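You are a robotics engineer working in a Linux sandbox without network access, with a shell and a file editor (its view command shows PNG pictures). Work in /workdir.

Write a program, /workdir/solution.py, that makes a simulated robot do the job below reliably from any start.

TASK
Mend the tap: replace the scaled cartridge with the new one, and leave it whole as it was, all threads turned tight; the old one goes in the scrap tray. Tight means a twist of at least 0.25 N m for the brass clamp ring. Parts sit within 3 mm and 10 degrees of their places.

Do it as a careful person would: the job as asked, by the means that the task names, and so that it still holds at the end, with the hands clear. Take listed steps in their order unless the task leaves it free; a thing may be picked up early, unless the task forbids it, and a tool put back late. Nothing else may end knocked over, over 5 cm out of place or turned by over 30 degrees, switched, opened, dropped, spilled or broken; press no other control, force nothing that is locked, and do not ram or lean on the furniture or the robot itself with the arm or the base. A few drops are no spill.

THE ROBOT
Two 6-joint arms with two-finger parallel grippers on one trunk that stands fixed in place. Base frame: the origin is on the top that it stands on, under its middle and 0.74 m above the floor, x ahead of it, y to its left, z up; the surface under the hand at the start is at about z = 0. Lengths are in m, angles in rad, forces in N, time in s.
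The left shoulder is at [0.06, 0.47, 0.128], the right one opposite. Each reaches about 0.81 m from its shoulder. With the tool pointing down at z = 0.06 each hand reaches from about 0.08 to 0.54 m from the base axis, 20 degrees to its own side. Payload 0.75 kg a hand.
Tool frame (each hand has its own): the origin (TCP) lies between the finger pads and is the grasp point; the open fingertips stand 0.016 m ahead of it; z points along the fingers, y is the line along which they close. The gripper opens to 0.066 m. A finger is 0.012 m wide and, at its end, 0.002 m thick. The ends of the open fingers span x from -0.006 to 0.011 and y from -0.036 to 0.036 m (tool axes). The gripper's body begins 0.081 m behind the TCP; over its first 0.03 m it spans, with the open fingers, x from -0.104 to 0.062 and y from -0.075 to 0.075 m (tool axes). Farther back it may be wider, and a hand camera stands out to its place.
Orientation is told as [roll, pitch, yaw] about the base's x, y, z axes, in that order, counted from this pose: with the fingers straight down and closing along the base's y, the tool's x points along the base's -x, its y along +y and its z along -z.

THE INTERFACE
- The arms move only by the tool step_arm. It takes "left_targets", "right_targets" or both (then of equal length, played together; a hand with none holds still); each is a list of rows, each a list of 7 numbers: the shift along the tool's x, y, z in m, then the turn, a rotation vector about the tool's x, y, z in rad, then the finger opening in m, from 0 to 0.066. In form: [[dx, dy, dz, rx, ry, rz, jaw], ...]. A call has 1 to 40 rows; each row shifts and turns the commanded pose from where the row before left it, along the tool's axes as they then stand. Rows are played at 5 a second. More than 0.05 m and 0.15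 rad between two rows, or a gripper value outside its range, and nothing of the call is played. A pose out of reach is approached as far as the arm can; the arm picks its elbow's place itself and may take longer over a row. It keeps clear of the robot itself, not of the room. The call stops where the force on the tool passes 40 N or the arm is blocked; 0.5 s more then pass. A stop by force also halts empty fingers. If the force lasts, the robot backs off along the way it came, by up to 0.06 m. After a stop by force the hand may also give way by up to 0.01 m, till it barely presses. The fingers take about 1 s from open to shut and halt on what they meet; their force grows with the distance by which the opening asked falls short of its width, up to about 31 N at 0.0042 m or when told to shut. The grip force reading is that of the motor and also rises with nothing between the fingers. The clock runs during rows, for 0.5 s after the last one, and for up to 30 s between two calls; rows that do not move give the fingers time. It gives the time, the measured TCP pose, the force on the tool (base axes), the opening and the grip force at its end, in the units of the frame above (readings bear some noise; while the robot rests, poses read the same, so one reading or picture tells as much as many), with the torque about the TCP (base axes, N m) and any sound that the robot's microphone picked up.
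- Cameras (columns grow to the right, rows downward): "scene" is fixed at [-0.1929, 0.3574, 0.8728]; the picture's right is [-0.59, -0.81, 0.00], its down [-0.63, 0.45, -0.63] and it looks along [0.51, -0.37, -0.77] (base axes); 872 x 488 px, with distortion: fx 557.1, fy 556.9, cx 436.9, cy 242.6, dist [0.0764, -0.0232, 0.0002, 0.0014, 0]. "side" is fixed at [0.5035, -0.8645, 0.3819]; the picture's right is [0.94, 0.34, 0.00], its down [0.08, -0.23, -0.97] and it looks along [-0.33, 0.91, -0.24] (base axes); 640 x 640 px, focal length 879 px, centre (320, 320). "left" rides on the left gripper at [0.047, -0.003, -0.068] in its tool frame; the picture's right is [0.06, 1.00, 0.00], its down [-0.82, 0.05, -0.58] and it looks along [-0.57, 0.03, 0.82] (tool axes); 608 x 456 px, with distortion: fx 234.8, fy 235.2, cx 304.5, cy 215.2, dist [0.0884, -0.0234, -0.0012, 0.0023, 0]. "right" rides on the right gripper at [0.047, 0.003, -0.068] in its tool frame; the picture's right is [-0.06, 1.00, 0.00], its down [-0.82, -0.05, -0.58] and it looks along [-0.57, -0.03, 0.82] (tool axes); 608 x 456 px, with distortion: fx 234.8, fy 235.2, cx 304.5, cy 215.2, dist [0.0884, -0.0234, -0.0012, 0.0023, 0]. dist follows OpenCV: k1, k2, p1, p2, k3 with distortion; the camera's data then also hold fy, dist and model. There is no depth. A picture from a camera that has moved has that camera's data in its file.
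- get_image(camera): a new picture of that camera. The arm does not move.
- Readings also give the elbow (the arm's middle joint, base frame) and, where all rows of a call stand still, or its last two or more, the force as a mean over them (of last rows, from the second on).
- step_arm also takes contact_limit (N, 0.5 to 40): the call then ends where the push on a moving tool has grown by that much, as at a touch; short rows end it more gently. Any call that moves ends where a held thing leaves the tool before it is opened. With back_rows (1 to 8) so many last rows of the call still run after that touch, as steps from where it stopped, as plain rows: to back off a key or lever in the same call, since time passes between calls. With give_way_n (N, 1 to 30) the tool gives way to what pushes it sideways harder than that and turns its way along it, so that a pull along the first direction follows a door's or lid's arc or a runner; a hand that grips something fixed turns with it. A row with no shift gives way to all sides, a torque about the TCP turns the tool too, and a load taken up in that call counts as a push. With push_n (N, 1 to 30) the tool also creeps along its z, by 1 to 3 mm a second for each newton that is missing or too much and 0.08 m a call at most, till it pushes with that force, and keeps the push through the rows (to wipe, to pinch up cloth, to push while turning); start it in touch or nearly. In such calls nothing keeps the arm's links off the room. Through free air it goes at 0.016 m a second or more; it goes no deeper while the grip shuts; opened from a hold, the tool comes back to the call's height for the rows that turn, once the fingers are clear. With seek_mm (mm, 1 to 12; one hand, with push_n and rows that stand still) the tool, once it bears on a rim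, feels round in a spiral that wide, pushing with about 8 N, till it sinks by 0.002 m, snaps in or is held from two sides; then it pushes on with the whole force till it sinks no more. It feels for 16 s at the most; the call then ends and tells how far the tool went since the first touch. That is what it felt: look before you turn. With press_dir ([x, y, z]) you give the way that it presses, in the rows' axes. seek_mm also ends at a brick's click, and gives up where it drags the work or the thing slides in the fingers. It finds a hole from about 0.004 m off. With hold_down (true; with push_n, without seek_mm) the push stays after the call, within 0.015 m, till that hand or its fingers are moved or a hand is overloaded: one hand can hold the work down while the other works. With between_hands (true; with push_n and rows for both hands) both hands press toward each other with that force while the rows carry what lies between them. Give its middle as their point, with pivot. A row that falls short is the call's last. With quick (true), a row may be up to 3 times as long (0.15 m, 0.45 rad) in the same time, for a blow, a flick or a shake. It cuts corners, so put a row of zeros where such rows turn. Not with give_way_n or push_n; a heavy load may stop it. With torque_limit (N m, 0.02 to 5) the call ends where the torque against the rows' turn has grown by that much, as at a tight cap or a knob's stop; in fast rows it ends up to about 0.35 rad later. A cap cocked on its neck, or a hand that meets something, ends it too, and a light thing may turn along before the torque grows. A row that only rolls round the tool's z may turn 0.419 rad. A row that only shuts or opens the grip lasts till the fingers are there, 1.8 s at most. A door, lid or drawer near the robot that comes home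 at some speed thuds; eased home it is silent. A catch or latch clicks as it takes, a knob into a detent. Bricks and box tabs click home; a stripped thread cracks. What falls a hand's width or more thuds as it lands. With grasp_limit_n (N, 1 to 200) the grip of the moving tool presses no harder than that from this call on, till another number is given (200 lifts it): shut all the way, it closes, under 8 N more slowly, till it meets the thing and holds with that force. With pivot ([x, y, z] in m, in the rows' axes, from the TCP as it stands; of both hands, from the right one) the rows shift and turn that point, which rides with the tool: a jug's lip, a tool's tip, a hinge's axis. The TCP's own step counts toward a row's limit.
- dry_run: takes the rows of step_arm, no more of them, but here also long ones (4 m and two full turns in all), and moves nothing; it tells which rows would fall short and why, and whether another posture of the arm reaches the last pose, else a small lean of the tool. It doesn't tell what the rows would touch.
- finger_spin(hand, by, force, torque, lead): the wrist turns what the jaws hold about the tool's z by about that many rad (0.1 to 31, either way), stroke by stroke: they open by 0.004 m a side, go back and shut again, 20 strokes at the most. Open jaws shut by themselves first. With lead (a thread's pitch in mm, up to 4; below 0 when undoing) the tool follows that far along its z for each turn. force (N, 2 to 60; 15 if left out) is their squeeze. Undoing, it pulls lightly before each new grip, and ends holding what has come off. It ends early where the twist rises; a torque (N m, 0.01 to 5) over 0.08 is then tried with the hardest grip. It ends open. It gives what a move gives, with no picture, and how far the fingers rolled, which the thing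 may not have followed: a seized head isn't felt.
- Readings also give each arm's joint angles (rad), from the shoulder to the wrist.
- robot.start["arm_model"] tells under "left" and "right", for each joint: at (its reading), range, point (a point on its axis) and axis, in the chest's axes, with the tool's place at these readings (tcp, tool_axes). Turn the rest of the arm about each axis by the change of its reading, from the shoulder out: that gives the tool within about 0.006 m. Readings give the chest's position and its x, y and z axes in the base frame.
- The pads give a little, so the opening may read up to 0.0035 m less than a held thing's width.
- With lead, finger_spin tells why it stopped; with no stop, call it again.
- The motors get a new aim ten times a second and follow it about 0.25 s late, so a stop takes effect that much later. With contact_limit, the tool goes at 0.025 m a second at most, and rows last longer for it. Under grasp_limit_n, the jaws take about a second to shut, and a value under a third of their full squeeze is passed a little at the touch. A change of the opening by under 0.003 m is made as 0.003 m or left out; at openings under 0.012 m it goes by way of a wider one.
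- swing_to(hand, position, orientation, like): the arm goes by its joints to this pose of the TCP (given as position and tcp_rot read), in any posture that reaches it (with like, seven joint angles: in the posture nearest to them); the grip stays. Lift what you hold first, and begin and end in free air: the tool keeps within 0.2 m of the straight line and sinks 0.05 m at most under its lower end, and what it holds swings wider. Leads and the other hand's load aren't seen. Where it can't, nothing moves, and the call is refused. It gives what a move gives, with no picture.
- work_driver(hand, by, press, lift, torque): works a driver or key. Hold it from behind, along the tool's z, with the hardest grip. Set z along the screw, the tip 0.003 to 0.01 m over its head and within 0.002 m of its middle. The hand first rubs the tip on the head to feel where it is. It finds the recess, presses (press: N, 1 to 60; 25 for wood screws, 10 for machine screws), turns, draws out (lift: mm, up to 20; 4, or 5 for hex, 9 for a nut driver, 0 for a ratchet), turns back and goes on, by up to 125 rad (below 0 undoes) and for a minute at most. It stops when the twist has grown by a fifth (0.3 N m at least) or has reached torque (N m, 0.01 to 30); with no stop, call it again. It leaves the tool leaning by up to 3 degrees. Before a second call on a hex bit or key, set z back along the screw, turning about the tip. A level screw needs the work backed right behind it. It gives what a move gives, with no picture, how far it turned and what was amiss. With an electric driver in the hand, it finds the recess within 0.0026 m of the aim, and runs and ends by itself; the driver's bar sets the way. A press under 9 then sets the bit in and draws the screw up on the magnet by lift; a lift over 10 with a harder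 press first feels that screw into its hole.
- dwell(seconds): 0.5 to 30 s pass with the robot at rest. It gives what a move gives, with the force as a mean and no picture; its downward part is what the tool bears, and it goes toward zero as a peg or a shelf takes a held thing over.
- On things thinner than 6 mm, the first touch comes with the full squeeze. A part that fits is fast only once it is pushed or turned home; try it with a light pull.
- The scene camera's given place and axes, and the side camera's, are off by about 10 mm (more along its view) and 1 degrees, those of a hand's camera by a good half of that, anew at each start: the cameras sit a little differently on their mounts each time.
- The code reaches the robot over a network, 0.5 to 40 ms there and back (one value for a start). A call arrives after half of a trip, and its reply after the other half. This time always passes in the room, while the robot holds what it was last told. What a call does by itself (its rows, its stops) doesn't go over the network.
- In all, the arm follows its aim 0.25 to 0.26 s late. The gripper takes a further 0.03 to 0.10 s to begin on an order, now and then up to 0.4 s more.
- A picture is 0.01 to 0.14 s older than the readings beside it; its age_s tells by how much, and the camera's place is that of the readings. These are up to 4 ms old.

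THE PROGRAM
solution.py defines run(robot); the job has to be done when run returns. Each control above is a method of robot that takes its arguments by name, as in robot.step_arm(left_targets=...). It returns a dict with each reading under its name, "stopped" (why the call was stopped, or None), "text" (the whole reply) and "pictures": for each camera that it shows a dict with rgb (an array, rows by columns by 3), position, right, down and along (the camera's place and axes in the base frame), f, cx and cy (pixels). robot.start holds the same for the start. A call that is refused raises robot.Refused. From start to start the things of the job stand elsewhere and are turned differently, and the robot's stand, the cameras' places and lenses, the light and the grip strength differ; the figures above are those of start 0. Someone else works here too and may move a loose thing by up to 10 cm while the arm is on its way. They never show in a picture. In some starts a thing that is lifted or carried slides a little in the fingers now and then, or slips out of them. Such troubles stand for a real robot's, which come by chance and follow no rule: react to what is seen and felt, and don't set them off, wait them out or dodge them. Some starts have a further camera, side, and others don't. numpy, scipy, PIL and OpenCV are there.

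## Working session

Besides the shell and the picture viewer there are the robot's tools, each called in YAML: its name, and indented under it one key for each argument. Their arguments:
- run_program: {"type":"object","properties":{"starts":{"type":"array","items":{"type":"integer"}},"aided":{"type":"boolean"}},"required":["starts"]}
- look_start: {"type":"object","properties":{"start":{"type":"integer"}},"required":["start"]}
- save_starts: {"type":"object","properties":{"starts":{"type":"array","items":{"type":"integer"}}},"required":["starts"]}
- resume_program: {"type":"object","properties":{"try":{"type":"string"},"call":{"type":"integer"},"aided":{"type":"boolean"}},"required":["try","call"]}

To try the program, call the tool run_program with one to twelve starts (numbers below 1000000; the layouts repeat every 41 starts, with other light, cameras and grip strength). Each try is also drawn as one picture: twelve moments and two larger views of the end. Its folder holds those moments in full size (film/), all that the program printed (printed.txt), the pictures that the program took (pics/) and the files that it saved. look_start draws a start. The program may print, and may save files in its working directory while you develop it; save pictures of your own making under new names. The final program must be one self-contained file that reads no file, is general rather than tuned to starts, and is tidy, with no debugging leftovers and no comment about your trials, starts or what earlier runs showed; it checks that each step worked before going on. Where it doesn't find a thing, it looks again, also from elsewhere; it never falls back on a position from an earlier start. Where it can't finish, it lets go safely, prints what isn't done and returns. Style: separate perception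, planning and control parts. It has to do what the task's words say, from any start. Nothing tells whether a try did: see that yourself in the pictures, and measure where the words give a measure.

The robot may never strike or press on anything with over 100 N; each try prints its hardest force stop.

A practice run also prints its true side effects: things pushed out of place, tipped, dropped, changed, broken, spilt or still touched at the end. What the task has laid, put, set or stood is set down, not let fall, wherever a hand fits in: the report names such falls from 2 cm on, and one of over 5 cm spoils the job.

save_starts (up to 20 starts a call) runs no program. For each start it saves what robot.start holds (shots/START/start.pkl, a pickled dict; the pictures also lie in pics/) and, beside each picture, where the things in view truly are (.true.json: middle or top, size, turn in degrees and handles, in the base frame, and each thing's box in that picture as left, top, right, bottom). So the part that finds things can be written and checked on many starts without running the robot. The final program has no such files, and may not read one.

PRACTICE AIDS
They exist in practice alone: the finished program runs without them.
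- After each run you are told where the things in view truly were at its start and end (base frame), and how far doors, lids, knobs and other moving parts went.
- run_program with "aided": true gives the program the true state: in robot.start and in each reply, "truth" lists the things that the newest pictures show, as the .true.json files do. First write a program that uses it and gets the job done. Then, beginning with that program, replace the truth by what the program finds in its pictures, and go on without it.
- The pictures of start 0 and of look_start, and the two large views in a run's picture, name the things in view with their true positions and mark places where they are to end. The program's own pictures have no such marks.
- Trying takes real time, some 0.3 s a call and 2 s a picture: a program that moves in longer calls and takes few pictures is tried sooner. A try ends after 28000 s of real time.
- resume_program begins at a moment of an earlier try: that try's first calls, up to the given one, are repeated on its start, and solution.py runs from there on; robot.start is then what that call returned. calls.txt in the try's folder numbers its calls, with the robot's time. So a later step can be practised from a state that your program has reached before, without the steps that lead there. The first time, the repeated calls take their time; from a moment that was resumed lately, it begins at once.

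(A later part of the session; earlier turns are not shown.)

```bash
cd /workdir; cat src/1* src/2*
```

```text
"""Mend a mixer tap: swap its scaled cartridge for the new one and put it together again.

The file has five parts: geometry, the shapes of the things, perception, planning and control.
The job at the end strings them together. Poses are 4 x 4 matrices in the base frame.
"""
from collections import namedtuple
from contextlib import suppress
from copy import copy
from functools import cache
from itertools import product

import cv2
import numpy as np
from scipy.spatial import ConvexHull, KDTree
from scipy.spatial.transform import Rotation

MM = 0.001
DEG = np.pi / 180
X, Y, Z = np.eye(3)


class Trouble(Exception):
    """A step did not come off."""


# ---------------------------------------------------------------------------------------------
# Geometry
# ---------------------------------------------------------------------------------------------

def rotation(vector):
    return cv2.Rodrigues(np.asarray(vector, float))[0]


def rotation_vector(matrix):
    return Rotation.from_matrix(matrix).as_rotvec()


def frame(position=(0, 0, 0), axes=np.eye(3)):
    pose = np.eye(4)
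    pose[:3, :3], pose[:3, 3] = axes, position
    return pose


def frame_of_axes(position, axes):
    """The pose with these roughly orthogonal x, y and z axes."""
    u, _, v = np.linalg.svd(np.transpose(axes))
    return frame(position, u @ v)


def inverse(pose):
    return frame(-pose[:3, :3].T @ pose[:3, 3], pose[:3, :3].T)


def transform(pose, points):
    return points @ pose[:3, :3].T + pose[:3, 3]


def motion(twist):
    """The pose for a shift and a rotation vector, given as six numbers."""
    return frame(twist[:3], rotation(twist[3:]))


def twist_of(pose):
    return np.r_[pose[:3, 3], rotation_vector(pose[:3, :3])]


def turn(vector, point=(0, 0, 0)):
    """The rotation about an axis through a point."""
    axes = rotation(vector)
    return frame(point - axes @ point, axes)


def raised(pose, height):
    return frame(height * Z) @ pose


def between(start, end, share):
    swing = rotation_vector(start[:3, :3].T @ end[:3, :3])
    return frame(start[:3, 3] + share * (end[:3, 3] - start[:3, 3]),
                 start[:3, :3] @ rotation(share * swing))


def upright(position, yaw=0.0):
    return frame(position, rotation(yaw * Z))


def yaw_of(pose):
    return np.arctan2(pose[1, 0] - pose[0, 1], pose[0, 0] + pose[1, 1])


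def lean_of(pose):
    """The angle between the pose's z axis and straight up."""
    return np.arccos(np.clip(pose[2, 2], -1, 1))


def wrapped(angle):
    return (angle + np.pi) % (2 * np.pi) - np.pi


def dot(first, second):
    return np.einsum('...i,...i', first, second)


def norm(vectors):
    return np.sqrt(dot(vectors, vectors))


def unit(vectors):
    return vectors / np.maximum(norm(vectors), 1e-12)[..., None]


def jacobian(function, size):
    """The value of a function at zero and its derivative there."""
    value = function(np.zeros(size))
    return value, np.stack([(function(step) - value) / 1e-6 for step in np.eye(size) * 1e-6], -1)


# The table as a grid of cells.
CELL = 4 * MM
CORNER = np.array([-0.2, -0.8])
GRID = np.dstack(np.meshgrid(CORNER[0] + CELL * np.arange(250), CORNER[1] + CELL * np.arange(400), 0, indexing='ij')).squeeze()


def cells_of(points):
    return tuple(np.clip(np.int32((points[..., axis] - CORNER[axis]) / CELL + 0.5), 0, GRID.shape[axis] - 1)
                 for axis in (0, 1))


def widened(grid, distance):
    size = 2 * round(distance / CELL) + 1
    return cv2.dilate(np.float32(grid), cv2.getStructuringElement(cv2.MORPH_ELLIPSE, (size, size)))


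def footprint(points):
    """The cells under the hull of some points."""
    cells = np.zeros(GRID.shape[:2], np.uint8)
    return cv2.fillConvexPoly(cells, cv2.convexHull(np.column_stack(cells_of(points)[::-1])), 1) > 0


def depth_in(region):
    """For each cell, how far it lies inside the region."""
    return CELL * cv2.distanceTransform(np.uint8(region), cv2.DIST_L2, 5)


HAND_DOWN = frame(axes=np.diag([-1.0, 1.0, -1.0]))


class Kinematics:
    """A waist, two links in a vertical plane and a wrist whose three axes meet."""

    def __init__(self, model, chest):
        self.used = [i for i, axis in enumerate(model['axis']) if norm(axis) > 0.5]
        self.points = transform(chest, np.array(model['point'])[self.used])
        self.axes = unit(np.array(model['axis'])[self.used] @ chest[:3, :3].T)
        self.limits = np.array(model['range'])[self.used]
        self.tool = chest @ frame_of_axes(model['tcp'], model['tool_axes'])
        self.rest = np.array(model['at'])[self.used]
        straight = np.r_[self.rest[:3], 0, 0, 0]
        self.tool, self.points, self.axes = self.chain(straight)
        self.rest = straight
        self.shoulder = self.points[1]
        self.wrist_in_tool = transform(inverse(self.tool), self.points[4])
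        self.links = norm(self.points[[2, 4]] - self.points[[1, 2]])
        across = unit(np.cross(Z, self.points[4] - self.shoulder))
        self.senses = np.sign([self.axes[0] @ Z, -self.axes[1] @ across, -self.axes[2] @ across])
        self.rest_angles = self._arm_angles(self.points[4])
        self.wrist_frame = frame_of_axes(
            (0, 0, 0), [self.axes[3], self.axes[4], np.cross(self.axes[3], self.axes[4])])[:3, :3]
        self.roll_sense = np.sign(self.axes[3] @ self.axes[5])

    def chain(self, joints):
        """The tool's pose, and a point and the direction of each joint's axis."""
        pose, points, axes = np.eye(4), [], []
        for point, axis, angle in zip(self.points, self.axes, joints - self.rest):
            points.append(transform(pose, point))
            axes.append(pose[:3, :3] @ axis)
            pose = pose @ turn(axis * angle, point)
        return pose @ self.tool, np.array(points), np.array(axes)

    def forward(self, joints):
        return self.chain(joints)[0]

    def levers(self, joints):
        """How the tool's position changes with each joint, one row a joint."""
        pose, points, axes = self.chain(joints)
        return np.cross(axes, pose[:3, 3] - points)

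    def _arm_angles(self, wrist):
        offset = wrist - self.shoulder
        upper, fore = self.links
        span = min(norm(offset), upper + fore)
        at_shoulder = np.arccos(np.clip((upper**2 + span**2 - fore**2) / (2 * upper * span), -1, 1))
        at_elbow = np.arccos(np.clip((upper**2 + fore**2 - span**2) / (2 * upper * fore), -1, 1))
        rise = np.arctan2(offset[2], norm(offset[:2]))
        return self.senses * [np.arctan2(offset[1], offset[0]), rise + at_shoulder, at_elbow]

    def inverse(self, pose):
        """Joint angles for the pose with the elbow up; beyond reach, the elbow is straight."""
        arm = self.rest[:3] + self._arm_angles(transform(pose, self.wrist_in_tool)) - self.rest_angles
        arm[0] = wrapped(arm[0])
        carried = np.eye(3)
        for axis, angle in zip(self.axes, arm - self.rest[:3]):
            carried = carried @ rotation(axis * angle)
        m = self.wrist_frame.T @ carried.T @ pose[:3, :3] @ self.tool[:3, :3].T @ self.wrist_frame
        return np.r_[arm, np.arctan2(m[1, 0], -m[2, 0]), np.arccos(np.clip(m[0, 0], -1, 1)),
                     self.roll_sense * np.arctan2(m[0, 1], m[0, 2])]


# ---------------------------------------------------------------------------------------------
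# Shapes: each thing is a few convex solids whose edges can be looked for in a picture
# ---------------------------------------------------------------------------------------------

# How a solid's colour differs from its surroundings, in red, green and blue.
ANY = np.zeros(3)
DARK = -np.ones(3) / np.sqrt(3)
BLUE = np.array([-1.0, 0.0, 1.0]) / np.sqrt(2)
BRASS = np.array([1.0, 1.0, -2.0]) / np.sqrt(6)
RED = np.array([2.0, -1.0, -1.0]) / np.sqrt(6)

# How far a thing may be from where it is believed to be.
CLOSE, NEARBY, FAR, ANYWHERE = 0.02, 0.14, 0.3, 2.0

Outline = namedtuple('Outline', 'points normals tints depths')


class Solid:
    """A convex solid. One that is not traced only hides what lies behind it."""

    def __init__(self, vertices, tint=ANY, creases=False, traced=True):
        self.vertices, self.tint, self.creases, self.traced = np.array(vertices, float), tint, creases, traced
        hull = ConvexHull(self.vertices)
        self.triangles = self.vertices[hull.simplices]
        self.planes = np.unique(hull.equations.round(7), axis=0)
        face, corner = np.nonzero(hull.neighbors > np.arange(len(hull.neighbors))[:, None])
        faces = hull.equations[np.c_[face, hull.neighbors[face, corner]]]
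        ends = self.triangles[face[:, None], (corner[:, None] + [1, 2]) % 3]
        bend = dot(faces[:, 0, :3], faces[:, 1, :3])
        real = bend < 1 - 1e-7
        self.faces, self.ends, self.sharp = faces[real], ends[real], creases & (bend[real] < 0.92)
        self.depth = np.sort(np.ptp(self.vertices, axis=0))[1] / 2

    def outline(self, eye):
        """Evenly spread points on the silhouette and the creases, as seen from the eye."""
        facing = self.faces[..., :3] @ eye + self.faces[..., 3] > 0
        rim = facing[:, 0] != facing[:, 1]
        edges = np.flatnonzero(rim | (facing[:, 0] & self.sharp))
        rays = unit(self.ends[edges] - eye)
        run = np.r_[0, np.cumsum(norm(rays[:, 0] - rays[:, 1]))]
        count = int(np.clip(run[-1] / 0.02, 10, 130))
        place = np.interp((np.arange(count) + 0.5) / count * run[-1], run, np.arange(len(run)))
        edge = edges[place.astype(int)]
        start, step = self.ends[edge, 0], self.ends[edge, 1] - self.ends[edge, 0]
        points = start + step * (place % 1)[:, None]
        normals = unit(np.cross(step, points - eye))
        normals *= np.sign(np.sum(normals * (points - self.vertices.mean(0)), 1))[:, None]
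        return Outline(points, normals, np.outer(rim[edge], self.tint), np.full(count, self.depth))

    def hides(self, points, eye):
        near = points + 1.5 * MM * unit(eye - points)
        here = near @ self.planes[:, :3].T + self.planes[:, 3] - 0.3 * MM
        there = self.planes[:, :3] @ eye + self.planes[:, 3] - 0.3 * MM
        crossing = here / np.where(here == there, 1e-9, here - there)
        enter = np.where(here > 0, np.where(there > 0, 2, crossing), 0).max(1)
        leave = np.where((here <= 0) & (there > 0), crossing, 1).min(1)
        return enter < leave


def outline_of(shape, eye):
    """The edge points of a list of solids that the eye can see."""
    pieces = {index: solid.outline(eye) for index, solid in enumerate(shape) if solid.traced}
    owners = np.repeat(list(pieces), [len(piece.points) for piece in pieces.values()])
    outline = Outline(*map(np.concatenate, zip(*pieces.values())))
    hidden = np.any([solid.hides(outline.points, eye) & (owners != index) for index, solid in enumerate(shape)], 0)
    return Outline(*(field[~hidden] for field in outline))


def turned(profile, centre=(0, 0), **style):
    """A solid of revolution; the profile lists radius and height in mm."""
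    angles = np.arange(40) * np.pi / 20
    return Solid([(MM * (centre[0] + r * np.cos(a)), MM * (centre[1] + r * np.sin(a)), MM * z)
                  for r, z in profile for a in angles], **style)


def disc(radius, height, **style):
    return turned([(radius, height - 0.1), (radius, height)], **style)


def block(xs, ys, zs, **style):
    """A box; the bounds are in mm."""
    return Solid(MM * np.array(list(product(xs, ys, zs))), **style)


def placed(shape, pose, traced=True):
    return [Solid(transform(pose, solid.vertices), solid.tint, solid.creases, solid.traced and traced)
            for solid in shape]


def skin_of(shape, spacing=6 * MM):
    """Points all over the surface of a list of solids."""
    points = []
    for triangle in np.vstack([solid.triangles for solid in shape]):
        count = int(norm(triangle - triangle[[1, 2, 0]]).max() / spacing) + 1
        a, b = np.triu_indices(count + 1)
        points.append(np.c_[a, b - a, count - b] / count @ triangle)
    points = np.vstack(points)
    spread = np.unique(np.round(points / spacing), axis=0, return_index=True)[1]
    return np.vstack([points[spread], *(solid.vertices for solid in shape)])


class Thing:
    """A thing that lies flat on the table, and where it is believed to be.

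    Its first solid is its main body. Its doubt is how far off it may be; 0 once seen from close by.
    """
    rests = [np.eye(4)]                           # the ways in which it can lie on the table
    leeway = (10, 10, 1), (0.3, 0.3, 15)          # how far it may be from one of them, in mm and degrees

    def __init__(self, name, shape, tint, bulk=None):
        self.name, self.shape, self.tint, self.bulk = name, shape, tint, bulk or shape
        self.skin = skin_of(self.bulk)
        self.middle = (shape[0].vertices.min(0) + shape[0].vertices.max(0)) / 2
        self.radius = shape[0].vertices[:, 1].max()
        self.pose, self.doubt = None, ANYWHERE

    @property
    def centre(self):
        return transform(self.pose, self.middle)


class Part(Thing):
    """A part of the tap, with a round body; its frame lies in the middle of its underside.

    Given in mm are its seat's height, how far above that it starts to slide on and is well on,
    and the heights at which the fingers pinch it on the table and on the tap. The forces, in N,
    are the most that it takes to slide it on and to pull it off. The tilts, in degrees, are those
    in which it can lie; the first is best.
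    """
    leeway = (8, 8, 5), (7, 7, 15)

    def __init__(self, name, shape, tint, seat, slide, holds, forces, tilts, handle=()):
        super().__init__(name, shape, tint)
        self.seat, self.handle = frame(seat * MM * Z), handle
        self.entry, self.well_on = np.multiply(slide, MM)
        self.table_hold, self.tap_hold = np.multiply(holds, MM)
        self.drag, self.pull = forces
        self.rests = [self.resting(turn(np.multiply(tilt, DEG))) for tilt in tilts]

    def resting(self, attitude):
        """The pose in this attitude on the table, with its middle over the origin."""
        return frame(-np.r_[transform(attitude, self.middle)[:2], transform(attitude, self.skin)[:, 2].min()]) @ attitude

    def fall(self):
        """Takes the part to have landed somewhere round the place below it."""
        self.pose, self.doubt = frame(self.centre * [1, 1, 0]) @ self.rests[0], NEARBY


# The tap's frame lies on the table under its axis; the slot is at +x and the spout at -y.
PLATE = block((-80, 80), (-75, 75), (4, 12), tint=DARK)
TAP_BODY = [turned([(30.5, 12), (30.5, 98)], traced=False), block((-20, 20), (-118, 0), (38, 73), traced=False)]
NECK = [turned([(22.5, 98), (22.5, 110)], creases=True), disc(18, 110.1)]

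DOTS = [disc(2.5, 24.5, centre=(-6, 0), tint=RED), disc(2.5, 24.5, centre=(6, 0), tint=BLUE)]
DOT_SPACING = 12 * MM
LEVER = [turned([(21, 0), (21, 20), (18.3, 23.1)], creases=True), *DOTS,
         Solid(MM * np.array([(side * x, y, z) for x, z in ((8.5, 15), (10.5, 17), (10.5, 22.5), (8.5, 24.5))
                              for side in (-1, 1) for y in (-100, -19)]))]
# Where the handle can be pinched: a frame whose y axis goes through it, and its width that way.
HANDLE = [(frame(MM * np.array([0, -48, 20]), rotation(quarter * np.pi / 2 * Y)) @ turn(np.pi / 2 * Z), width * MM)
          for quarter, width in enumerate((21, 9.5, 21, 9.5))]
DOME = [turned([(28.8, 0)] + [(16.8 + 12 * np.cos(a), 28 + 10 * np.sin(a)) for a in np.arange(0, 91, 15) * DEG]),
        disc(28.8, 29), disc(14.4, 38.1), disc(26, 0)]
RING = [turned([(25, 0), (25, 24)], creases=True), disc(11.7, 24.1), disc(21, 0)]
BOARD = [block((-60, 60), (-60, 60), (0, 8), tint=BRASS)]
TRAY = [block((-75, 75), (-60, 60), (0, 35), tint=RED)]
TRAY_FLOOR = 4 * MM
TRAY_SHELL = [block((-75, 75), (-60, 60), (0, 4)),
              *(block((side * 71, side * 75), (-60, 60), (0, 35)) for side in (-1, 1)),
              *(block((-75, 75), (side * 56, side * 60), (0, 35)) for side in (-1, 1))]


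def cartridge(tint):
    """Body, collar, square stem and the lug that goes into the tap's slot."""
    return [turned([(17.5, 0), (17.5, 37.8)], tint=tint, creases=True),
            turned([(11.5, 37.8), (11.5, 49)], creases=True),
            block((-4.25, 4.25), (-4.25, 4.25), (49, 67.8), tint=BRASS, creases=True),
            block((17, 20.5), (-4, 4), (19, 36), tint=tint, creases=True)]


DOTS_ON_TAP = 162.5 * MM * Z
WHOLE_TAP = [PLATE, *TAP_BODY, turned([(30, 98), (30, 136)], traced=False),
             turned([(22, 136), (22, 162)], traced=False),
             block((-15, 15), (-102, 0), (151, 162), traced=False), *placed(DOTS, frame(138 * MM * Z))]

# One finger's silhouette in the tool frame, counted from its gripping face: a point far up the
# back, the two corners of the tip, and a point far up the face.
FINGER = MM * np.array([[15.6, 17.3, -19.6], [8.9, 0.2, 16.1], [-1.0, -0.2, 14.9], [-25.1, 6.6, -49.8]])
OPEN = 66 * MM
PINCH = MM * np.array([2, 0, 8])                  # where the pads hold best


@cache
def hand_skin(opening):
    """Points on the fingers, the gripper's body, the camera and the wrist, in the tool frame."""
    fingers = [Solid(MM * np.array([(x, side * (opening / MM / 2 + y), z)
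                                    for xs, ys, z in (((-4, 10), (0, 3), 16), ((-15, 17), (0, 18), -20),
                                                      ((-30, 28), (0, 32), -55), ((-30, 28), (0, 32), -81))
                                    for x in xs for y in ys])) for side in (-1, 1)]
    body = Solid(MM * np.array([(x, side * y, z) for x, y in ((-104, 30), (-40, 75), (40, 75), (62, 30))
                                for side in (-1, 1) for z in (-81, -140)]))
    camera, wrist = block((35, 62), (-22, 22), (-81, -62)), block((-40, 40), (-40, 40), (-240, -140))
    return np.vstack([skin_of(fingers, 7 * MM), skin_of([body, camera, wrist], 14 * MM)])


class Bench:
    """The things of the job and what is known of them."""

    def __init__(self):
        self.tap = Thing('tap', [PLATE, *TAP_BODY, *NECK], DARK)
        self.tray = Thing('scrap tray', TRAY, RED, bulk=TRAY_SHELL)
        self.board = Thing('board', BOARD, BRASS)
        standing, lying, inverted = (0, 0, 0), (90, 0, 0), (180, 0, 0)
        self.lever = Part('lever', LEVER, ANY, 138, (14, 7), (12, 12), (4, 24),
                          [(10.5, 0, 0), (0, 90, 0), (0, -90, 0), inverted], HANDLE)
        self.dome = Part('dome', DOME, ANY, 98, (27, 7), (16, 16), (4, 24), [standing, lying, inverted])
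        self.ring = Part('clamp ring', RING, BRASS, 101, (12, 7), (13, 13), (4, 8), [standing, lying, inverted])
        self.old, self.new = (Part(name, cartridge(tint), tint, 84, (26, 18), (22, 37), (20, 28), [standing, lying])
                              for name, tint in (('scaled cartridge', ANY), ('new cartridge', BLUE)))
        self.parts = [self.new, self.old, self.ring, self.dome, self.lever]
        self.things = [self.tap, self.tray, self.board, *self.parts]
        self.riders = []                          # the parts that sit squarely on the tap
        self.clear = np.zeros(GRID.shape[:2], bool)   # the cells of the table that hold nothing unknown
        self.shoulders = []
        self.snags = []                           # the tool's poses at which a grip went wrong

    def seat(self, part):
        return self.tap.pose @ part.seat

    def height_of(self, part):
        """How far the part is above its seat."""
        return (part.pose - self.seat(part))[2, 3]

    def is_on_tap(self, part):
        """Whether the part stands squarely on the tap's axis, slid on at least a little."""
        offset = inverse(self.seat(part)) @ part.pose
        return norm(offset[:2, 3]) < 6 * MM and -6 * MM < offset[2, 3] < part.entry - 2 * MM and lean_of(offset) < 8 * DEG

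    def put_on_tap(self, part):
        yaw = yaw_of(inverse(self.tap.pose) @ part.pose)
        part.pose = self.seat(part) @ upright(max(self.height_of(part), 0) * Z, yaw)
        self.riders.append(part)

    def put_whole_tap(self, pose):
        self.tap.pose, self.tap.doubt = pose, 0
        self.riders = [self.old, self.ring, self.dome, self.lever]
        for part in self.riders:
            part.pose, part.doubt = self.seat(part), 0

    def move(self, thing, pose):
        for part in self.riders if thing is self.tap else []:
            part.pose = pose @ inverse(thing.pose) @ part.pose
        thing.pose = pose

    def floor(self):
        """For each cell, the height at which a part would lie there."""
        heights = np.zeros(GRID.shape[:2])
        for thing, solid in ((self.board, BOARD[0]), (self.tray, TRAY_SHELL[0]), (self.tap, PLATE)):
            if thing.pose is not None:
                heights[footprint(transform(thing.pose, solid.vertices))] = solid.vertices[:, 2].max()
        return heights

    def tap_shape(self):
        """The tap with the parts on it."""
        return self.tap.shape + [solid for part in self.riders
                                 for solid in placed(part.shape, inverse(self.tap.pose) @ part.pose)]
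```

```bash
cd /workdir; cat src/3*
```

```text
# ---------------------------------------------------------------------------------------------
# Perception
# ---------------------------------------------------------------------------------------------

Fit = namedtuple('Fit', 'pose score count information')
Prior = namedtuple('Prior', 'pivot spread')   # standard deviations of a twist in the pivot's frame


def prior(pivot, shifts, turns):
    """A prior with its shifts given in mm and its turns in degrees."""
    return Prior(pivot, np.r_[np.multiply(shifts, MM), np.multiply(turns, DEG)])


def sample(image, pixels):
    """The image's values at an array of pixels that has two or three dimensions."""
    grid = np.float32(pixels).reshape(len(pixels), -1, 2)
    values = cv2.remap(image, grid, None, cv2.INTER_LINEAR, borderMode=cv2.BORDER_REPLICATE)
    return values.reshape(pixels.shape[:-1] + image.shape[2:])


def finger_points(opening, side):
    return (FINGER + opening / 2 * Y) * [1, side, 1]


class Picture:
    """A hand camera's picture, in colours that make the table a neutral 1."""

    def __init__(self, data, pose, table_colour):
        self.pose = pose
        self.focal = np.array([data['f'], data.get('fy', data['f'])])
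        self.centre = np.array([data['cx'], data['cy']])
        self.lens = np.array(data.get('dist', np.zeros(5)), float)
        self.colours = cv2.GaussianBlur(np.float32(data['rgb']) / np.float32(table_colour), (0, 0), 0.6)
        self.free = np.zeros(self.colours.shape[:2], np.uint8)
        self.free[3:-3, 3:-3] = 1

    @property
    def eye(self):
        return self.pose[:3, 3]

    def project(self, points):
        x, y, z = np.moveaxis(transform(inverse(self.pose), points), -1, 0)
        z = np.maximum(z, 0.3 * np.hypot(x, y) + 1e-6)
        x, y = x / z, y / z
        r = np.minimum(x * x + y * y, 3.2)
        k1, k2, p1, p2, k3 = self.lens
        gain = 1 + r * (k1 + r * (k2 + r * k3))
        return self.centre + self.focal * np.stack([x * gain + 2 * p1 * x * y + p2 * (r + 2 * x * x),
                                                    y * gain + 2 * p2 * x * y + p1 * (r + 2 * y * y)], -1)

    def on_level(self, pixels, height):
        """Where the rays through these pixels meet a level plane."""
        matrix = np.array([[self.focal[0], 0, self.centre[0]], [0, self.focal[1], self.centre[1]], [0, 0, 1]])
        plane = cv2.undistortPointsIter(np.reshape(np.float64(pixels), (-1, 1, 2)), matrix, self.lens,
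                                        None, None, (3, 30, 1e-9))[:, 0]
        rays = np.c_[plane, np.ones(len(plane))] @ self.pose[:3, :3].T
        return self.eye + rays * ((height - self.eye[2]) / np.minimum(rays[:, 2], -1e-3))[:, None]

    def shows(self, pixels):
        return sample(self.free, pixels) > 0

    def _blank(self, polygon, margin, filled=True):
        polygon = np.int32(np.round(polygon))
        cv2.polylines(self.free, [polygon], True, 0, 2 * margin + 1)
        if filled:
            cv2.fillPoly(self.free, [polygon], 0)

    def blank_fingers(self, tool, opening):
        for side in (-1, 1):
            back, tip, toe, face = self.project(transform(tool, finger_points(opening, side)))
            base = tip + 0.7 * (back - tip) + (0, -12 if opening < 0.03 else 0)
            self._blank([tip + 9 * (back - tip), tip, toe, toe + 4 * (face - toe),
                         self.centre + (side * 2000, 2000)], 3)
            if opening < 0.05:
                self._blank([base, base + (side * 600, 0), base + (side * 600, 600)], 3)

    def without(self, shape, pose, margin=3):
        """The same picture with a shape blanked out; of flat solids on the table, only the rims."""
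        picture = copy(self)
        picture.free = self.free.copy()
        for solid in shape:
            points = transform(pose, solid.vertices)
            picture._blank(cv2.convexHull(np.float32(self.project(points)))[:, 0], margin, points[:, 2].max() > 15 * MM)
        return picture

    def without_others(self, things, sought):
        picture = self
        for thing in things:
            if thing is not sought and thing.pose is not None:
                picture = picture.without(thing.bulk, thing.pose)
        return picture

    def contrast(self, inner, outer, tints):
        """How well the step in colour between two pixels fits an edge with this tint."""
        step = sample(self.colours, inner) - sample(self.colours, outer)
        return np.where(tints.any(-1), dot(step, np.float32(tints)), 0.7 * norm(step))

    def edges_near(self, pixels, normals, tints, reach):
        """The offset of the best edge along each normal, and its contrast."""
        offsets = np.arange(-reach - 0.5, reach + 0.6, 0.5)
        line = pixels[:, None] + normals[:, None] * offsets[:, None]
        along, half = (normals[:, ::-1] * [1, -1])[:, None], 0.8 * normals[:, None]
        strength = np.mean([self.contrast(line + k * along - half, line + k * along + half, tints[:, None])
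                            for k in (-1, 0, 1)], 0)
        before, here, after = strength[:, :-2], strength[:, 1:-1], strength[:, 2:]
        peaks = np.where((here >= before) & (here > after), here, 0)
        best = np.arange(len(pixels)), np.argmax(np.sqrt(peaks.clip(0)) * (1 - 0.6 * (offsets[1:-1] / reach)**2), 1)
        shift = 0.25 * (before - after) / np.minimum(before - 2 * here + after, -1e-9)
        return offsets[1:-1][best[1]] + shift[best].clip(-0.5, 0.5), peaks[best]


class Matcher:
    """Fits a shape to pictures, starting from a guess of its pose."""

    def __init__(self, pictures, shape, guess, belief, tracer=outline_of):
        self.pictures, self.shape, self.guess, self.belief, self.tracer = pictures, shape, guess, belief, tracer
        self.in_pivot = inverse(belief.pivot) @ guess

    def pose(self, twist):
        return self.belief.pivot @ motion(twist) @ self.in_pivot

    def outlines(self, twist):
        """For each picture, the outline in the pivot's frame."""
        for picture in self.pictures:
            outline = self.tracer(self.shape, transform(inverse(self.pose(twist)), picture.eye))
            yield picture, outline._replace(points=transform(self.in_pivot, outline.points),
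                                            normals=outline.normals @ self.in_pivot[:3, :3].T)

    def pixels(self, picture, points, twist):
        return picture.project(transform(self.belief.pivot @ motion(twist), points))

    def doubt(self, twists):
        return 0.004 * np.sum((twists / self.belief.spread)**2, -1)

    def scores(self, around, steps, band):
        """How well each step from a twist fits, judged across a band along the edges."""
        total, count, expected = 0, 0, 0
        for picture, outline in self.outlines(around):
            every = slice(None, None, max(1, len(outline.points) // 60))
            across = outline.normals * np.minimum(band, outline.depths)[:, None]
            points = np.array([outline.points - across, outline.points + across])[:, every]
            pixels, slopes = jacobian(lambda step: self.pixels(picture, points, around + step), 6)
            inner, outer = [(np.float32(steps) @ np.float32(slope.reshape(-1, 6).T)).reshape(len(steps), -1, 2)
                            + np.float32(start) for start, slope in zip(pixels, slopes)]
            shown = picture.shows(inner) & picture.shows(outer)
            total += np.sum(shown * np.tanh(4 * picture.contrast(inner, outer, outline.tints[every])), 1)
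            count += shown.sum(1)
            expected += points.shape[1]
        return total / (count + 0.25 * expected + 1) - self.doubt(around + steps)

    def promise(self):
        """A quick, rough score."""
        steps = np.random.default_rng(0).normal(size=(200, 6)) * self.belief.spread
        return self.scores(np.zeros(6), steps, 5 * MM).max()

    def search(self, widest, keep):
        """Promising twists, found by sampling ever closer round the best so far."""
        random = np.random.default_rng(0)
        points = np.vstack([outline.points for _, outline in self.outlines(np.zeros(6))])
        effect = np.r_[1, 1, 1, [np.sqrt(np.mean(norm(np.cross(axis, points))**2)) for axis in np.eye(3)]]
        finest = 1.2 * min(norm(p.eye - self.guess[:3, 3]) / p.focal[0] for p in self.pictures)
        spread, twists = self.belief.spread, np.zeros((1, 6))
        band = np.clip(0.6 * np.max(spread * effect), finest, widest)
        while True:
            count = int(np.clip(6 * np.prod(1 + 1.5 * spread * effect / band), 100, 12000 // len(twists)))
            steps = np.r_[np.zeros((1, 6)), random.normal(size=(count, 6))] * spread
            scores = np.concatenate([self.scores(around, steps, band) for around in twists])
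            tried = (twists[:, None] + steps).reshape(-1, 6)[np.argsort(-scores)[:300]]
            twists = tried[:0]
            while len(tried) and len(twists) < keep:
                twists = np.r_[twists, tried[:1]]
                tried = tried[norm((tried - tried[0]) * effect) > band]
            if band <= finest:
                return twists
            spread = np.minimum(self.belief.spread, 0.7 * band / effect)
            band = max(band / 2, finest)

    def refine(self, twist):
        """Pulls the outline onto the nearest edges."""
        stiffness = np.diag(self.belief.spread**-2.0)
        for reach in (4, 3, 2, 2):
            matches = []
            for picture, outline in self.outlines(twist):
                pixels = self.pixels(picture, outline.points, twist)
                normals = unit(self.pixels(picture, outline.points + 0.1 * MM * outline.normals, twist) - pixels)
                shown = picture.shows(pixels)
                if shown.any():
                    points, pixels, normals = outline.points[shown], pixels[shown], normals[shown]
                    offsets, strength = picture.edges_near(pixels, normals, outline.tints[shown], reach)
                    matches.append((picture, points, pixels + offsets[:, None] * normals, normals, strength))
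            if not matches:
                return Fit(self.guess, 0.0, 0, 0 * stiffness)
            trust = np.tanh(np.concatenate([match[4] for match in matches]) / 0.12)
            for scale in (0.6 * reach, 0.4 * reach, 0.3 * reach):
                misses, slopes = jacobian(lambda step: np.concatenate([
                    np.sum((self.pixels(picture, points, twist + step) - targets) * normals, 1)
                    for picture, points, targets, normals, _ in matches]), 6)
                weights = trust / (1 + (misses / scale)**2)**2
                information = slopes.T @ (slopes * weights[:, None])
                twist = twist - np.linalg.solve(information + stiffness,
                                                slopes.T @ (weights * misses) + stiffness @ twist)
        score = np.sum(trust * np.exp(-(misses / 0.9)**2)) / (len(trust) + 5)
        return Fit(self.pose(twist), score - self.doubt(twist), len(trust), information)

    def fit(self, widest=6 * MM, keep=4):
        """The best fit; its score runs from about 0 to 1."""
        return best_of(map(self.refine, self.search(widest, keep)))


def best_of(fits):
    return max(fits, key=lambda fit: fit.score, default=Fit(np.eye(4), 0.0, 0, np.zeros((6, 6))))


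def refit(pictures, shape, pose, pivot, shifts, turns, widest=4 * MM):
    """The best fit near a pose; the leeway is in mm and degrees, in the pivot's frame."""
    return Matcher(pictures, shape, pose, prior(pivot, shifts, turns)).fit(widest, keep=3)


def finger_outline(opening, eye):
    points, normals = [], []
    for side in (-1, 1):
        corners = finger_points(opening, side)
        for start, end, shares in ((1, 0, np.linspace(0.08, 1, 22)), (1, 2, np.linspace(0.25, 0.75, 6)),
                                   (2, 3, np.linspace(0.05, 1, 26))):
            step = corners[end] - corners[start]
            points.append(corners[start] + np.outer(shares, step))
            normal = unit(np.cross(step, points[-1] - eye))
            normals.append(normal * np.sign(normal @ (corners[start] - corners.mean(0)))[:, None])
    count = sum(map(len, points))
    return Outline(np.vstack(points), np.vstack(normals), np.tile(DARK, (count, 1)), np.full(count, 5 * MM))


def find_mount(shots, nominal, table_colour):
    """The camera's true pose in the tool frame, from the open fingers' silhouette."""
    backlit = dict(shots[0], rgb=np.percentile([shot['rgb'] for shot in shots], 70, axis=0))
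    fit = Matcher([Picture(backlit, nominal, table_colour)], OPEN, np.eye(4),
                  prior(nominal, (6, 6, 6), (0.5, 0.5, 0.5)), finger_outline).fit(3 * MM, keep=6)
    return inverse(fit.pose) @ nominal, fit.score


def find_table_colour(shots):
    """The commonest light, greyish colour in the part of the pictures beyond the fingertips."""
    pixels = np.float32([shot['rgb'][:len(shot['rgb']) // 3:3, ::3] for shot in shots]).reshape(-1, 3)
    pixels = pixels[(pixels.min(1) > 60) & (pixels.max(1) < 252)]
    hues = np.log(pixels[:, [0, 2]] / pixels[:, [1]])
    centre = np.median(hues, 0)
    for reach in (0.15, 0.1, 0.06, 0.04):
        alike = norm(hues - centre) < reach
        centre = np.median(hues[alike], 0) if alike.any() else centre
    return np.median(pixels[alike] if alike.any() else pixels, 0)


def spots(picture, tint, count=25):
    """The pixels and strengths of small spots of a colour."""
    channel = picture.colours @ np.float32(tint)
    blobs = np.max([cv2.GaussianBlur(channel, (0, 0), size) - cv2.GaussianBlur(channel, (0, 0), 2.2 * size)
                    for size in (1.4, 2.8)], 0)
    rows, columns = np.nonzero((blobs == cv2.dilate(blobs, np.ones((7, 7)))) & (blobs > 0.012) & (picture.free > 0))
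    best = np.argsort(-blobs[rows, columns])[:count]
    return np.c_[columns, rows][best], blobs[rows, columns][best]


def dot_pairs(picture, height, count=3):
    """Level poses at which the lever's red and blue dot may lie, the likeliest first."""
    (reds, red_strength), (blues, blue_strength) = spots(picture, RED), spots(picture, BLUE)
    if not len(reds) or not len(blues):
        return []
    reds, blues = picture.on_level(reds, height)[:, None], picture.on_level(blues, height)[None]
    merit = np.minimum.outer(red_strength, blue_strength) * np.exp(-((norm(reds - blues) - DOT_SPACING) / (4 * MM))**2)
    best = np.unravel_index(np.argsort(-merit, axis=None)[:count], merit.shape)
    return [upright(middle, np.arctan2(span[1], span[0]))
            for middle, span, value in zip((reds + blues)[best] / 2, (blues - reds)[best], merit[best]) if value > 0.008]


def sight_tap(picture):
    """The whole tap in a picture whose pose may be off by some degrees."""
    return best_of(Matcher([picture], WHOLE_TAP, dots @ frame(-DOTS_ON_TAP), prior(dots, (4, 4, 6), (3, 3, 6))).fit(8 * MM)
                   for dots in dot_pairs(picture, DOTS_ON_TAP[2]))


Sighting = namedtuple('Sighting', 'joints tap_in_camera weight')


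def sighting(joints, picture, fit):
    """A fit of the whole tap as a measurement of the pose of its dots in the camera's frame."""
    dots = inverse(picture.pose) @ fit.pose @ frame(DOTS_ON_TAP)
    scatter = np.linalg.inv(3 * fit.information + np.eye(6)) + np.diag(np.repeat([0.3 * MM, 0.08 * DEG], 3)**2)
    return Sighting(joints, dots, np.linalg.cholesky(np.linalg.inv(scatter)).T)


def calibrate(kinematics, mount, sightings, tap):
    """The joints' offsets, the camera's mount and the tap's pose that explain the sightings."""
    spread = np.r_[np.multiply((1.5, 0.4, 0.4, 3, 3, 3, 0.4, 0.4, 0.3), DEG), 0.4 * MM, 0.4 * MM, 0.4 * MM, 1, 1, 1]

    def unpack(state):
        return (state[:6], frame(state[9:12]) @ turn(state[6:9], FINGER[1, 2] * Z) @ mount,
                tap @ upright((*state[12:14], 0), state[14]))

    def misses(state):
        offsets, camera, stand = unpack(state)
        dots = stand @ frame(DOTS_ON_TAP)
        return np.concatenate([
            seen.weight @ twist_of(inverse(kinematics.forward(seen.joints + offsets) @ camera @ seen.tap_in_camera) @ dots)
            for seen in sightings])

    state = np.zeros(len(spread))
    for scale in (1e4, 300, 100, 30, 10, 6, 6):
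        miss, slopes = jacobian(lambda step: misses(state + step), len(state))
        errors = np.sum(miss.reshape(-1, 6)**2, 1)
        weights = np.repeat(1 / (1 + errors / scale), 6)
        state -= np.linalg.solve(slopes.T @ (slopes * weights[:, None]) + np.diag(spread**-2),
                                 slopes.T @ (weights * miss) + state / spread**2)
    return (*unpack(state), np.sum(errors < 25))


def align(kinematics, taps):
    """The waists' offsets at which both arms see the tap in one place, and how far it stays apart."""
    def turned_taps(angles):
        return [turn(arm.axes[0] * angle, arm.points[0]) @ tap for arm, angle, tap in zip(kinematics, angles, taps)]

    def misses(angles):
        first, second = turned_taps(angles)
        return np.r_[twist_of(inverse(first) @ second)[[0, 1, 5]] / (MM, MM, 0.4 * DEG), angles / (1.5 * DEG)]

    miss, slopes = jacobian(misses, 2)
    angles = -np.linalg.lstsq(slopes, miss, rcond=None)[0]
    return angles, turned_taps(angles), norm(misses(angles))


def mosaic(pictures, measure, height=0.0):
    """For each cell at this height, the sum of a measure over the pictures that show it, and their count."""
    total, count, points = 0, 0, GRID + height * Z
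    for picture in pictures:
        pixels = picture.project(points)
        shown = picture.shows(pixels) & (norm((points - picture.eye)[..., :2]) < 1.3 * picture.eye[2])
        total, count = total + shown * sample(np.float32(measure(picture)), pixels), count + shown
    return total, count


def smooth(picture):
    grey = cv2.GaussianBlur(np.log(picture.colours.mean(-1) + 0.1), (0, 0), 0.8)
    return cv2.erode(np.uint8(np.hypot(cv2.Sobel(grey, -1, 1, 0), cv2.Sobel(grey, -1, 0, 1)) < 0.28), None) > 0


def like_table(picture):
    grey = np.maximum(picture.colours.mean(-1), 0.05)
    return smooth(picture) & (grey > 0.45) & (cv2.blur(norm(picture.colours / grey[..., None] - 1), (5, 5)) < 0.11)


def clear_table(pictures, things):
    """The cells that are bare table or are taken up by one of these things."""
    votes, count = mosaic(pictures, like_table)
    clear = (votes >= 1.5) & (votes >= 0.6 * count)
    for thing in things:
        points = transform(thing.pose, thing.skin)
        clear |= widened(footprint(points), 0.012 + 0.25 * points[:, 2].max()) > 0
    _, labels, stats, _ = cv2.connectedComponentsWithStats(np.uint8(depth_in(clear) > 0.015))
    return widened(labels == 1 + np.argmax(stats[1:, cv2.CC_STAT_AREA]), 0.016) > 0


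def likely_places(pictures, thing, region, count):
    """Places in the region where the pictures show a patch of the thing's size and colour."""
    def likeness(picture):
        return (picture.colours - 1) @ np.float32(thing.tint) if thing.tint.any() else ~smooth(picture)

    total, views = map(np.float32, mosaic(pictures, likeness, thing.middle[2]))
    inner, outer = (cv2.GaussianBlur(total, (0, 0), size) / (cv2.GaussianBlur(views, (0, 0), size) + 0.2)
                    for size in np.multiply((0.6, 1.5), thing.radius / CELL))
    patch = inner - outer
    peaks = region & (patch == widened(patch, 0.7 * thing.radius))
    return GRID[peaks][np.argsort(-patch[peaks])[:count]]


def nearest_showing(pictures, point, count=4):
    showing = [picture for picture in pictures if picture.shows(picture.project(point[None]))[0]]
    return sorted(showing, key=lambda picture: norm(picture.eye - point))[:count]


def rummage(pictures, thing, region, floor=np.zeros(GRID.shape[:2]), count=4):
    """The best fit of a thing that may lie in any way anywhere in the region."""
    places = [place + floor[cells_of(place)] * Z for place in likely_places(pictures, thing, region, count)]
    views = [(place, nearest_showing(pictures, place + thing.middle[2] * Z)) for place in places]
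    fits = []
    for rest in thing.rests:
        pivot = frame(transform(rest, thing.middle))
        matchers = [Matcher(showing, thing.shape, upright(place, heading) @ rest, prior(frame(place) @ pivot, *thing.leeway))
                    for place, showing in views if len(showing) > 1 for heading in np.arange(0, 360, 30) * DEG]
        fits += [matcher.fit(keep=2) for matcher in sorted(matchers, key=Matcher.promise)[-max(4, 10 // len(thing.rests)):]]
    return best_of(fits)


def refit_on_axis(pictures, bench, part):
    """A part that may have fallen back onto the tap, if the tap fits better with it than without."""
    guesses = [raised(bench.seat(part), height) for height in np.arange(0, part.entry + 20 * MM, 8 * MM)]
    fit = best_of(refit(pictures, part.shape, guess, guess @ frame(part.middle), (3, 3, 4), (5, 5, 8)) for guess in guesses)
    tap = bench.tap.pose
    laden, bare = (refit(pictures, bench.tap_shape() + extra, tap, tap, (1, 1, 1), (0.1, 0.1, 0.5)).score
                   for extra in (placed(part.shape, inverse(tap) @ fit.pose), []))
    return fit if laden > bare else best_of([])


def locate(pictures, bench, thing, region, count):
    """The best fit of a thing in a region, among the other things."""
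    pictures_without = [picture.without_others(bench.things, thing) for picture in pictures]
    if thing not in bench.parts:
        return rummage(pictures_without, thing, region, count=count)
    fits = [rummage(pictures_without, thing, region, bench.floor(), count)]
    if region[cells_of(bench.tap.pose[:3, 3])]:
        fits.append(refit_on_axis(pictures, bench, thing))
    return best_of(fits)


def levelled(pose, point, height=0.0):
    """The upright pose at this height that has a point of its axis where the given pose has it."""
    return upright(transform(pose, point) * [1, 1, 0] + height * Z, yaw_of(pose))


def refit_tap(pictures, bench):
    """The tap with the parts on it, close to where it is believed to be."""
    shape = bench.tap_shape()
    top = (max(solid.vertices[:, 2].max() for solid in shape) - 10 * MM) * Z
    guess = levelled(bench.tap.pose, top)
    return refit(pictures, shape, guess, guess @ frame(top), (2.5, 2.5, 1), (0.4, 0.4, 1.5))


def refit_thing(pictures, thing):
    """A thing that lies as believed, though it may have shifted a little."""
    return refit(pictures, thing.shape, thing.pose, frame(thing.centre), (3, 3, 1), (0.7, 0.7, 2))


def refit_offered(pictures, part):
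    """A part that the other hand holds out."""
    return refit(pictures, part.shape, part.pose, frame(part.centre), (3, 3, 3), (2, 2, 2))


def refit_held(picture, part, tool):
    """The part in the fingers, where it was gripped or else where it has slid to."""
    pivot = tool @ frame(PINCH)
    kept = refit([picture], part.shape, part.pose, pivot, (1, 1, 1), (0.5, 1, 1.5), 2 * MM)
    slid = refit([picture], part.shape, part.pose, pivot, (4, 1, 5), (1, 8, 5))
    return slid if slid.score > kept.score + 0.05 else kept


def lug_angle(pictures, part, pose):
    """The turn about its axis that brings the lug onto the blue bump in a cartridge's silhouette."""
    angles = np.arange(0, 360, 4) * DEG
    probes = np.array([[(19.5 * np.cos(a), 19.5 * np.sin(a), z) for z in range(21, 36, 2)] for a in angles]) * MM
    evidence = 0
    for picture in pictures:
        seen = refit([picture], part.shape[:2], pose, pose @ frame(part.middle), (1.5, 1.5, 1), (1, 1, 0.1), 2 * MM).pose
        pixels = picture.project(transform(seen, probes))
        red, _, blue = np.moveaxis(sample(picture.colours, pixels), -1, 0)
        blueness = np.clip(4 * (blue - red) / (blue + red + 1e-6), 0, 1)
        evidence += np.mean(picture.without(part.shape[:3], seen, 0).shows(pixels) * (blueness - 0.5), 1)
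    return angles[np.argmax(sum(np.roll(evidence, shift) for shift in range(-2, 3)))]


def study(pictures, part, guess):
    """The exact pose of a part, from close pictures taken round it."""
    fit = refit(pictures, part.shape, guess, guess @ frame(part.middle), (4, 4, 4), (5, 5, 4), 5 * MM)
    pose = fit.pose
    if part.tint is BLUE:
        pose = pose @ turn(lug_angle(pictures, part, pose) * Z)
        fit = refit(pictures, part.shape, pose, pose @ frame(part.middle), (1, 1, 1), (1, 1, 6), 2 * MM)
    if lean_of(fit.pose) < 3 * DEG:
        return fit._replace(pose=levelled(fit.pose, part.middle, fit.pose[2, 3]))
    return fit
```

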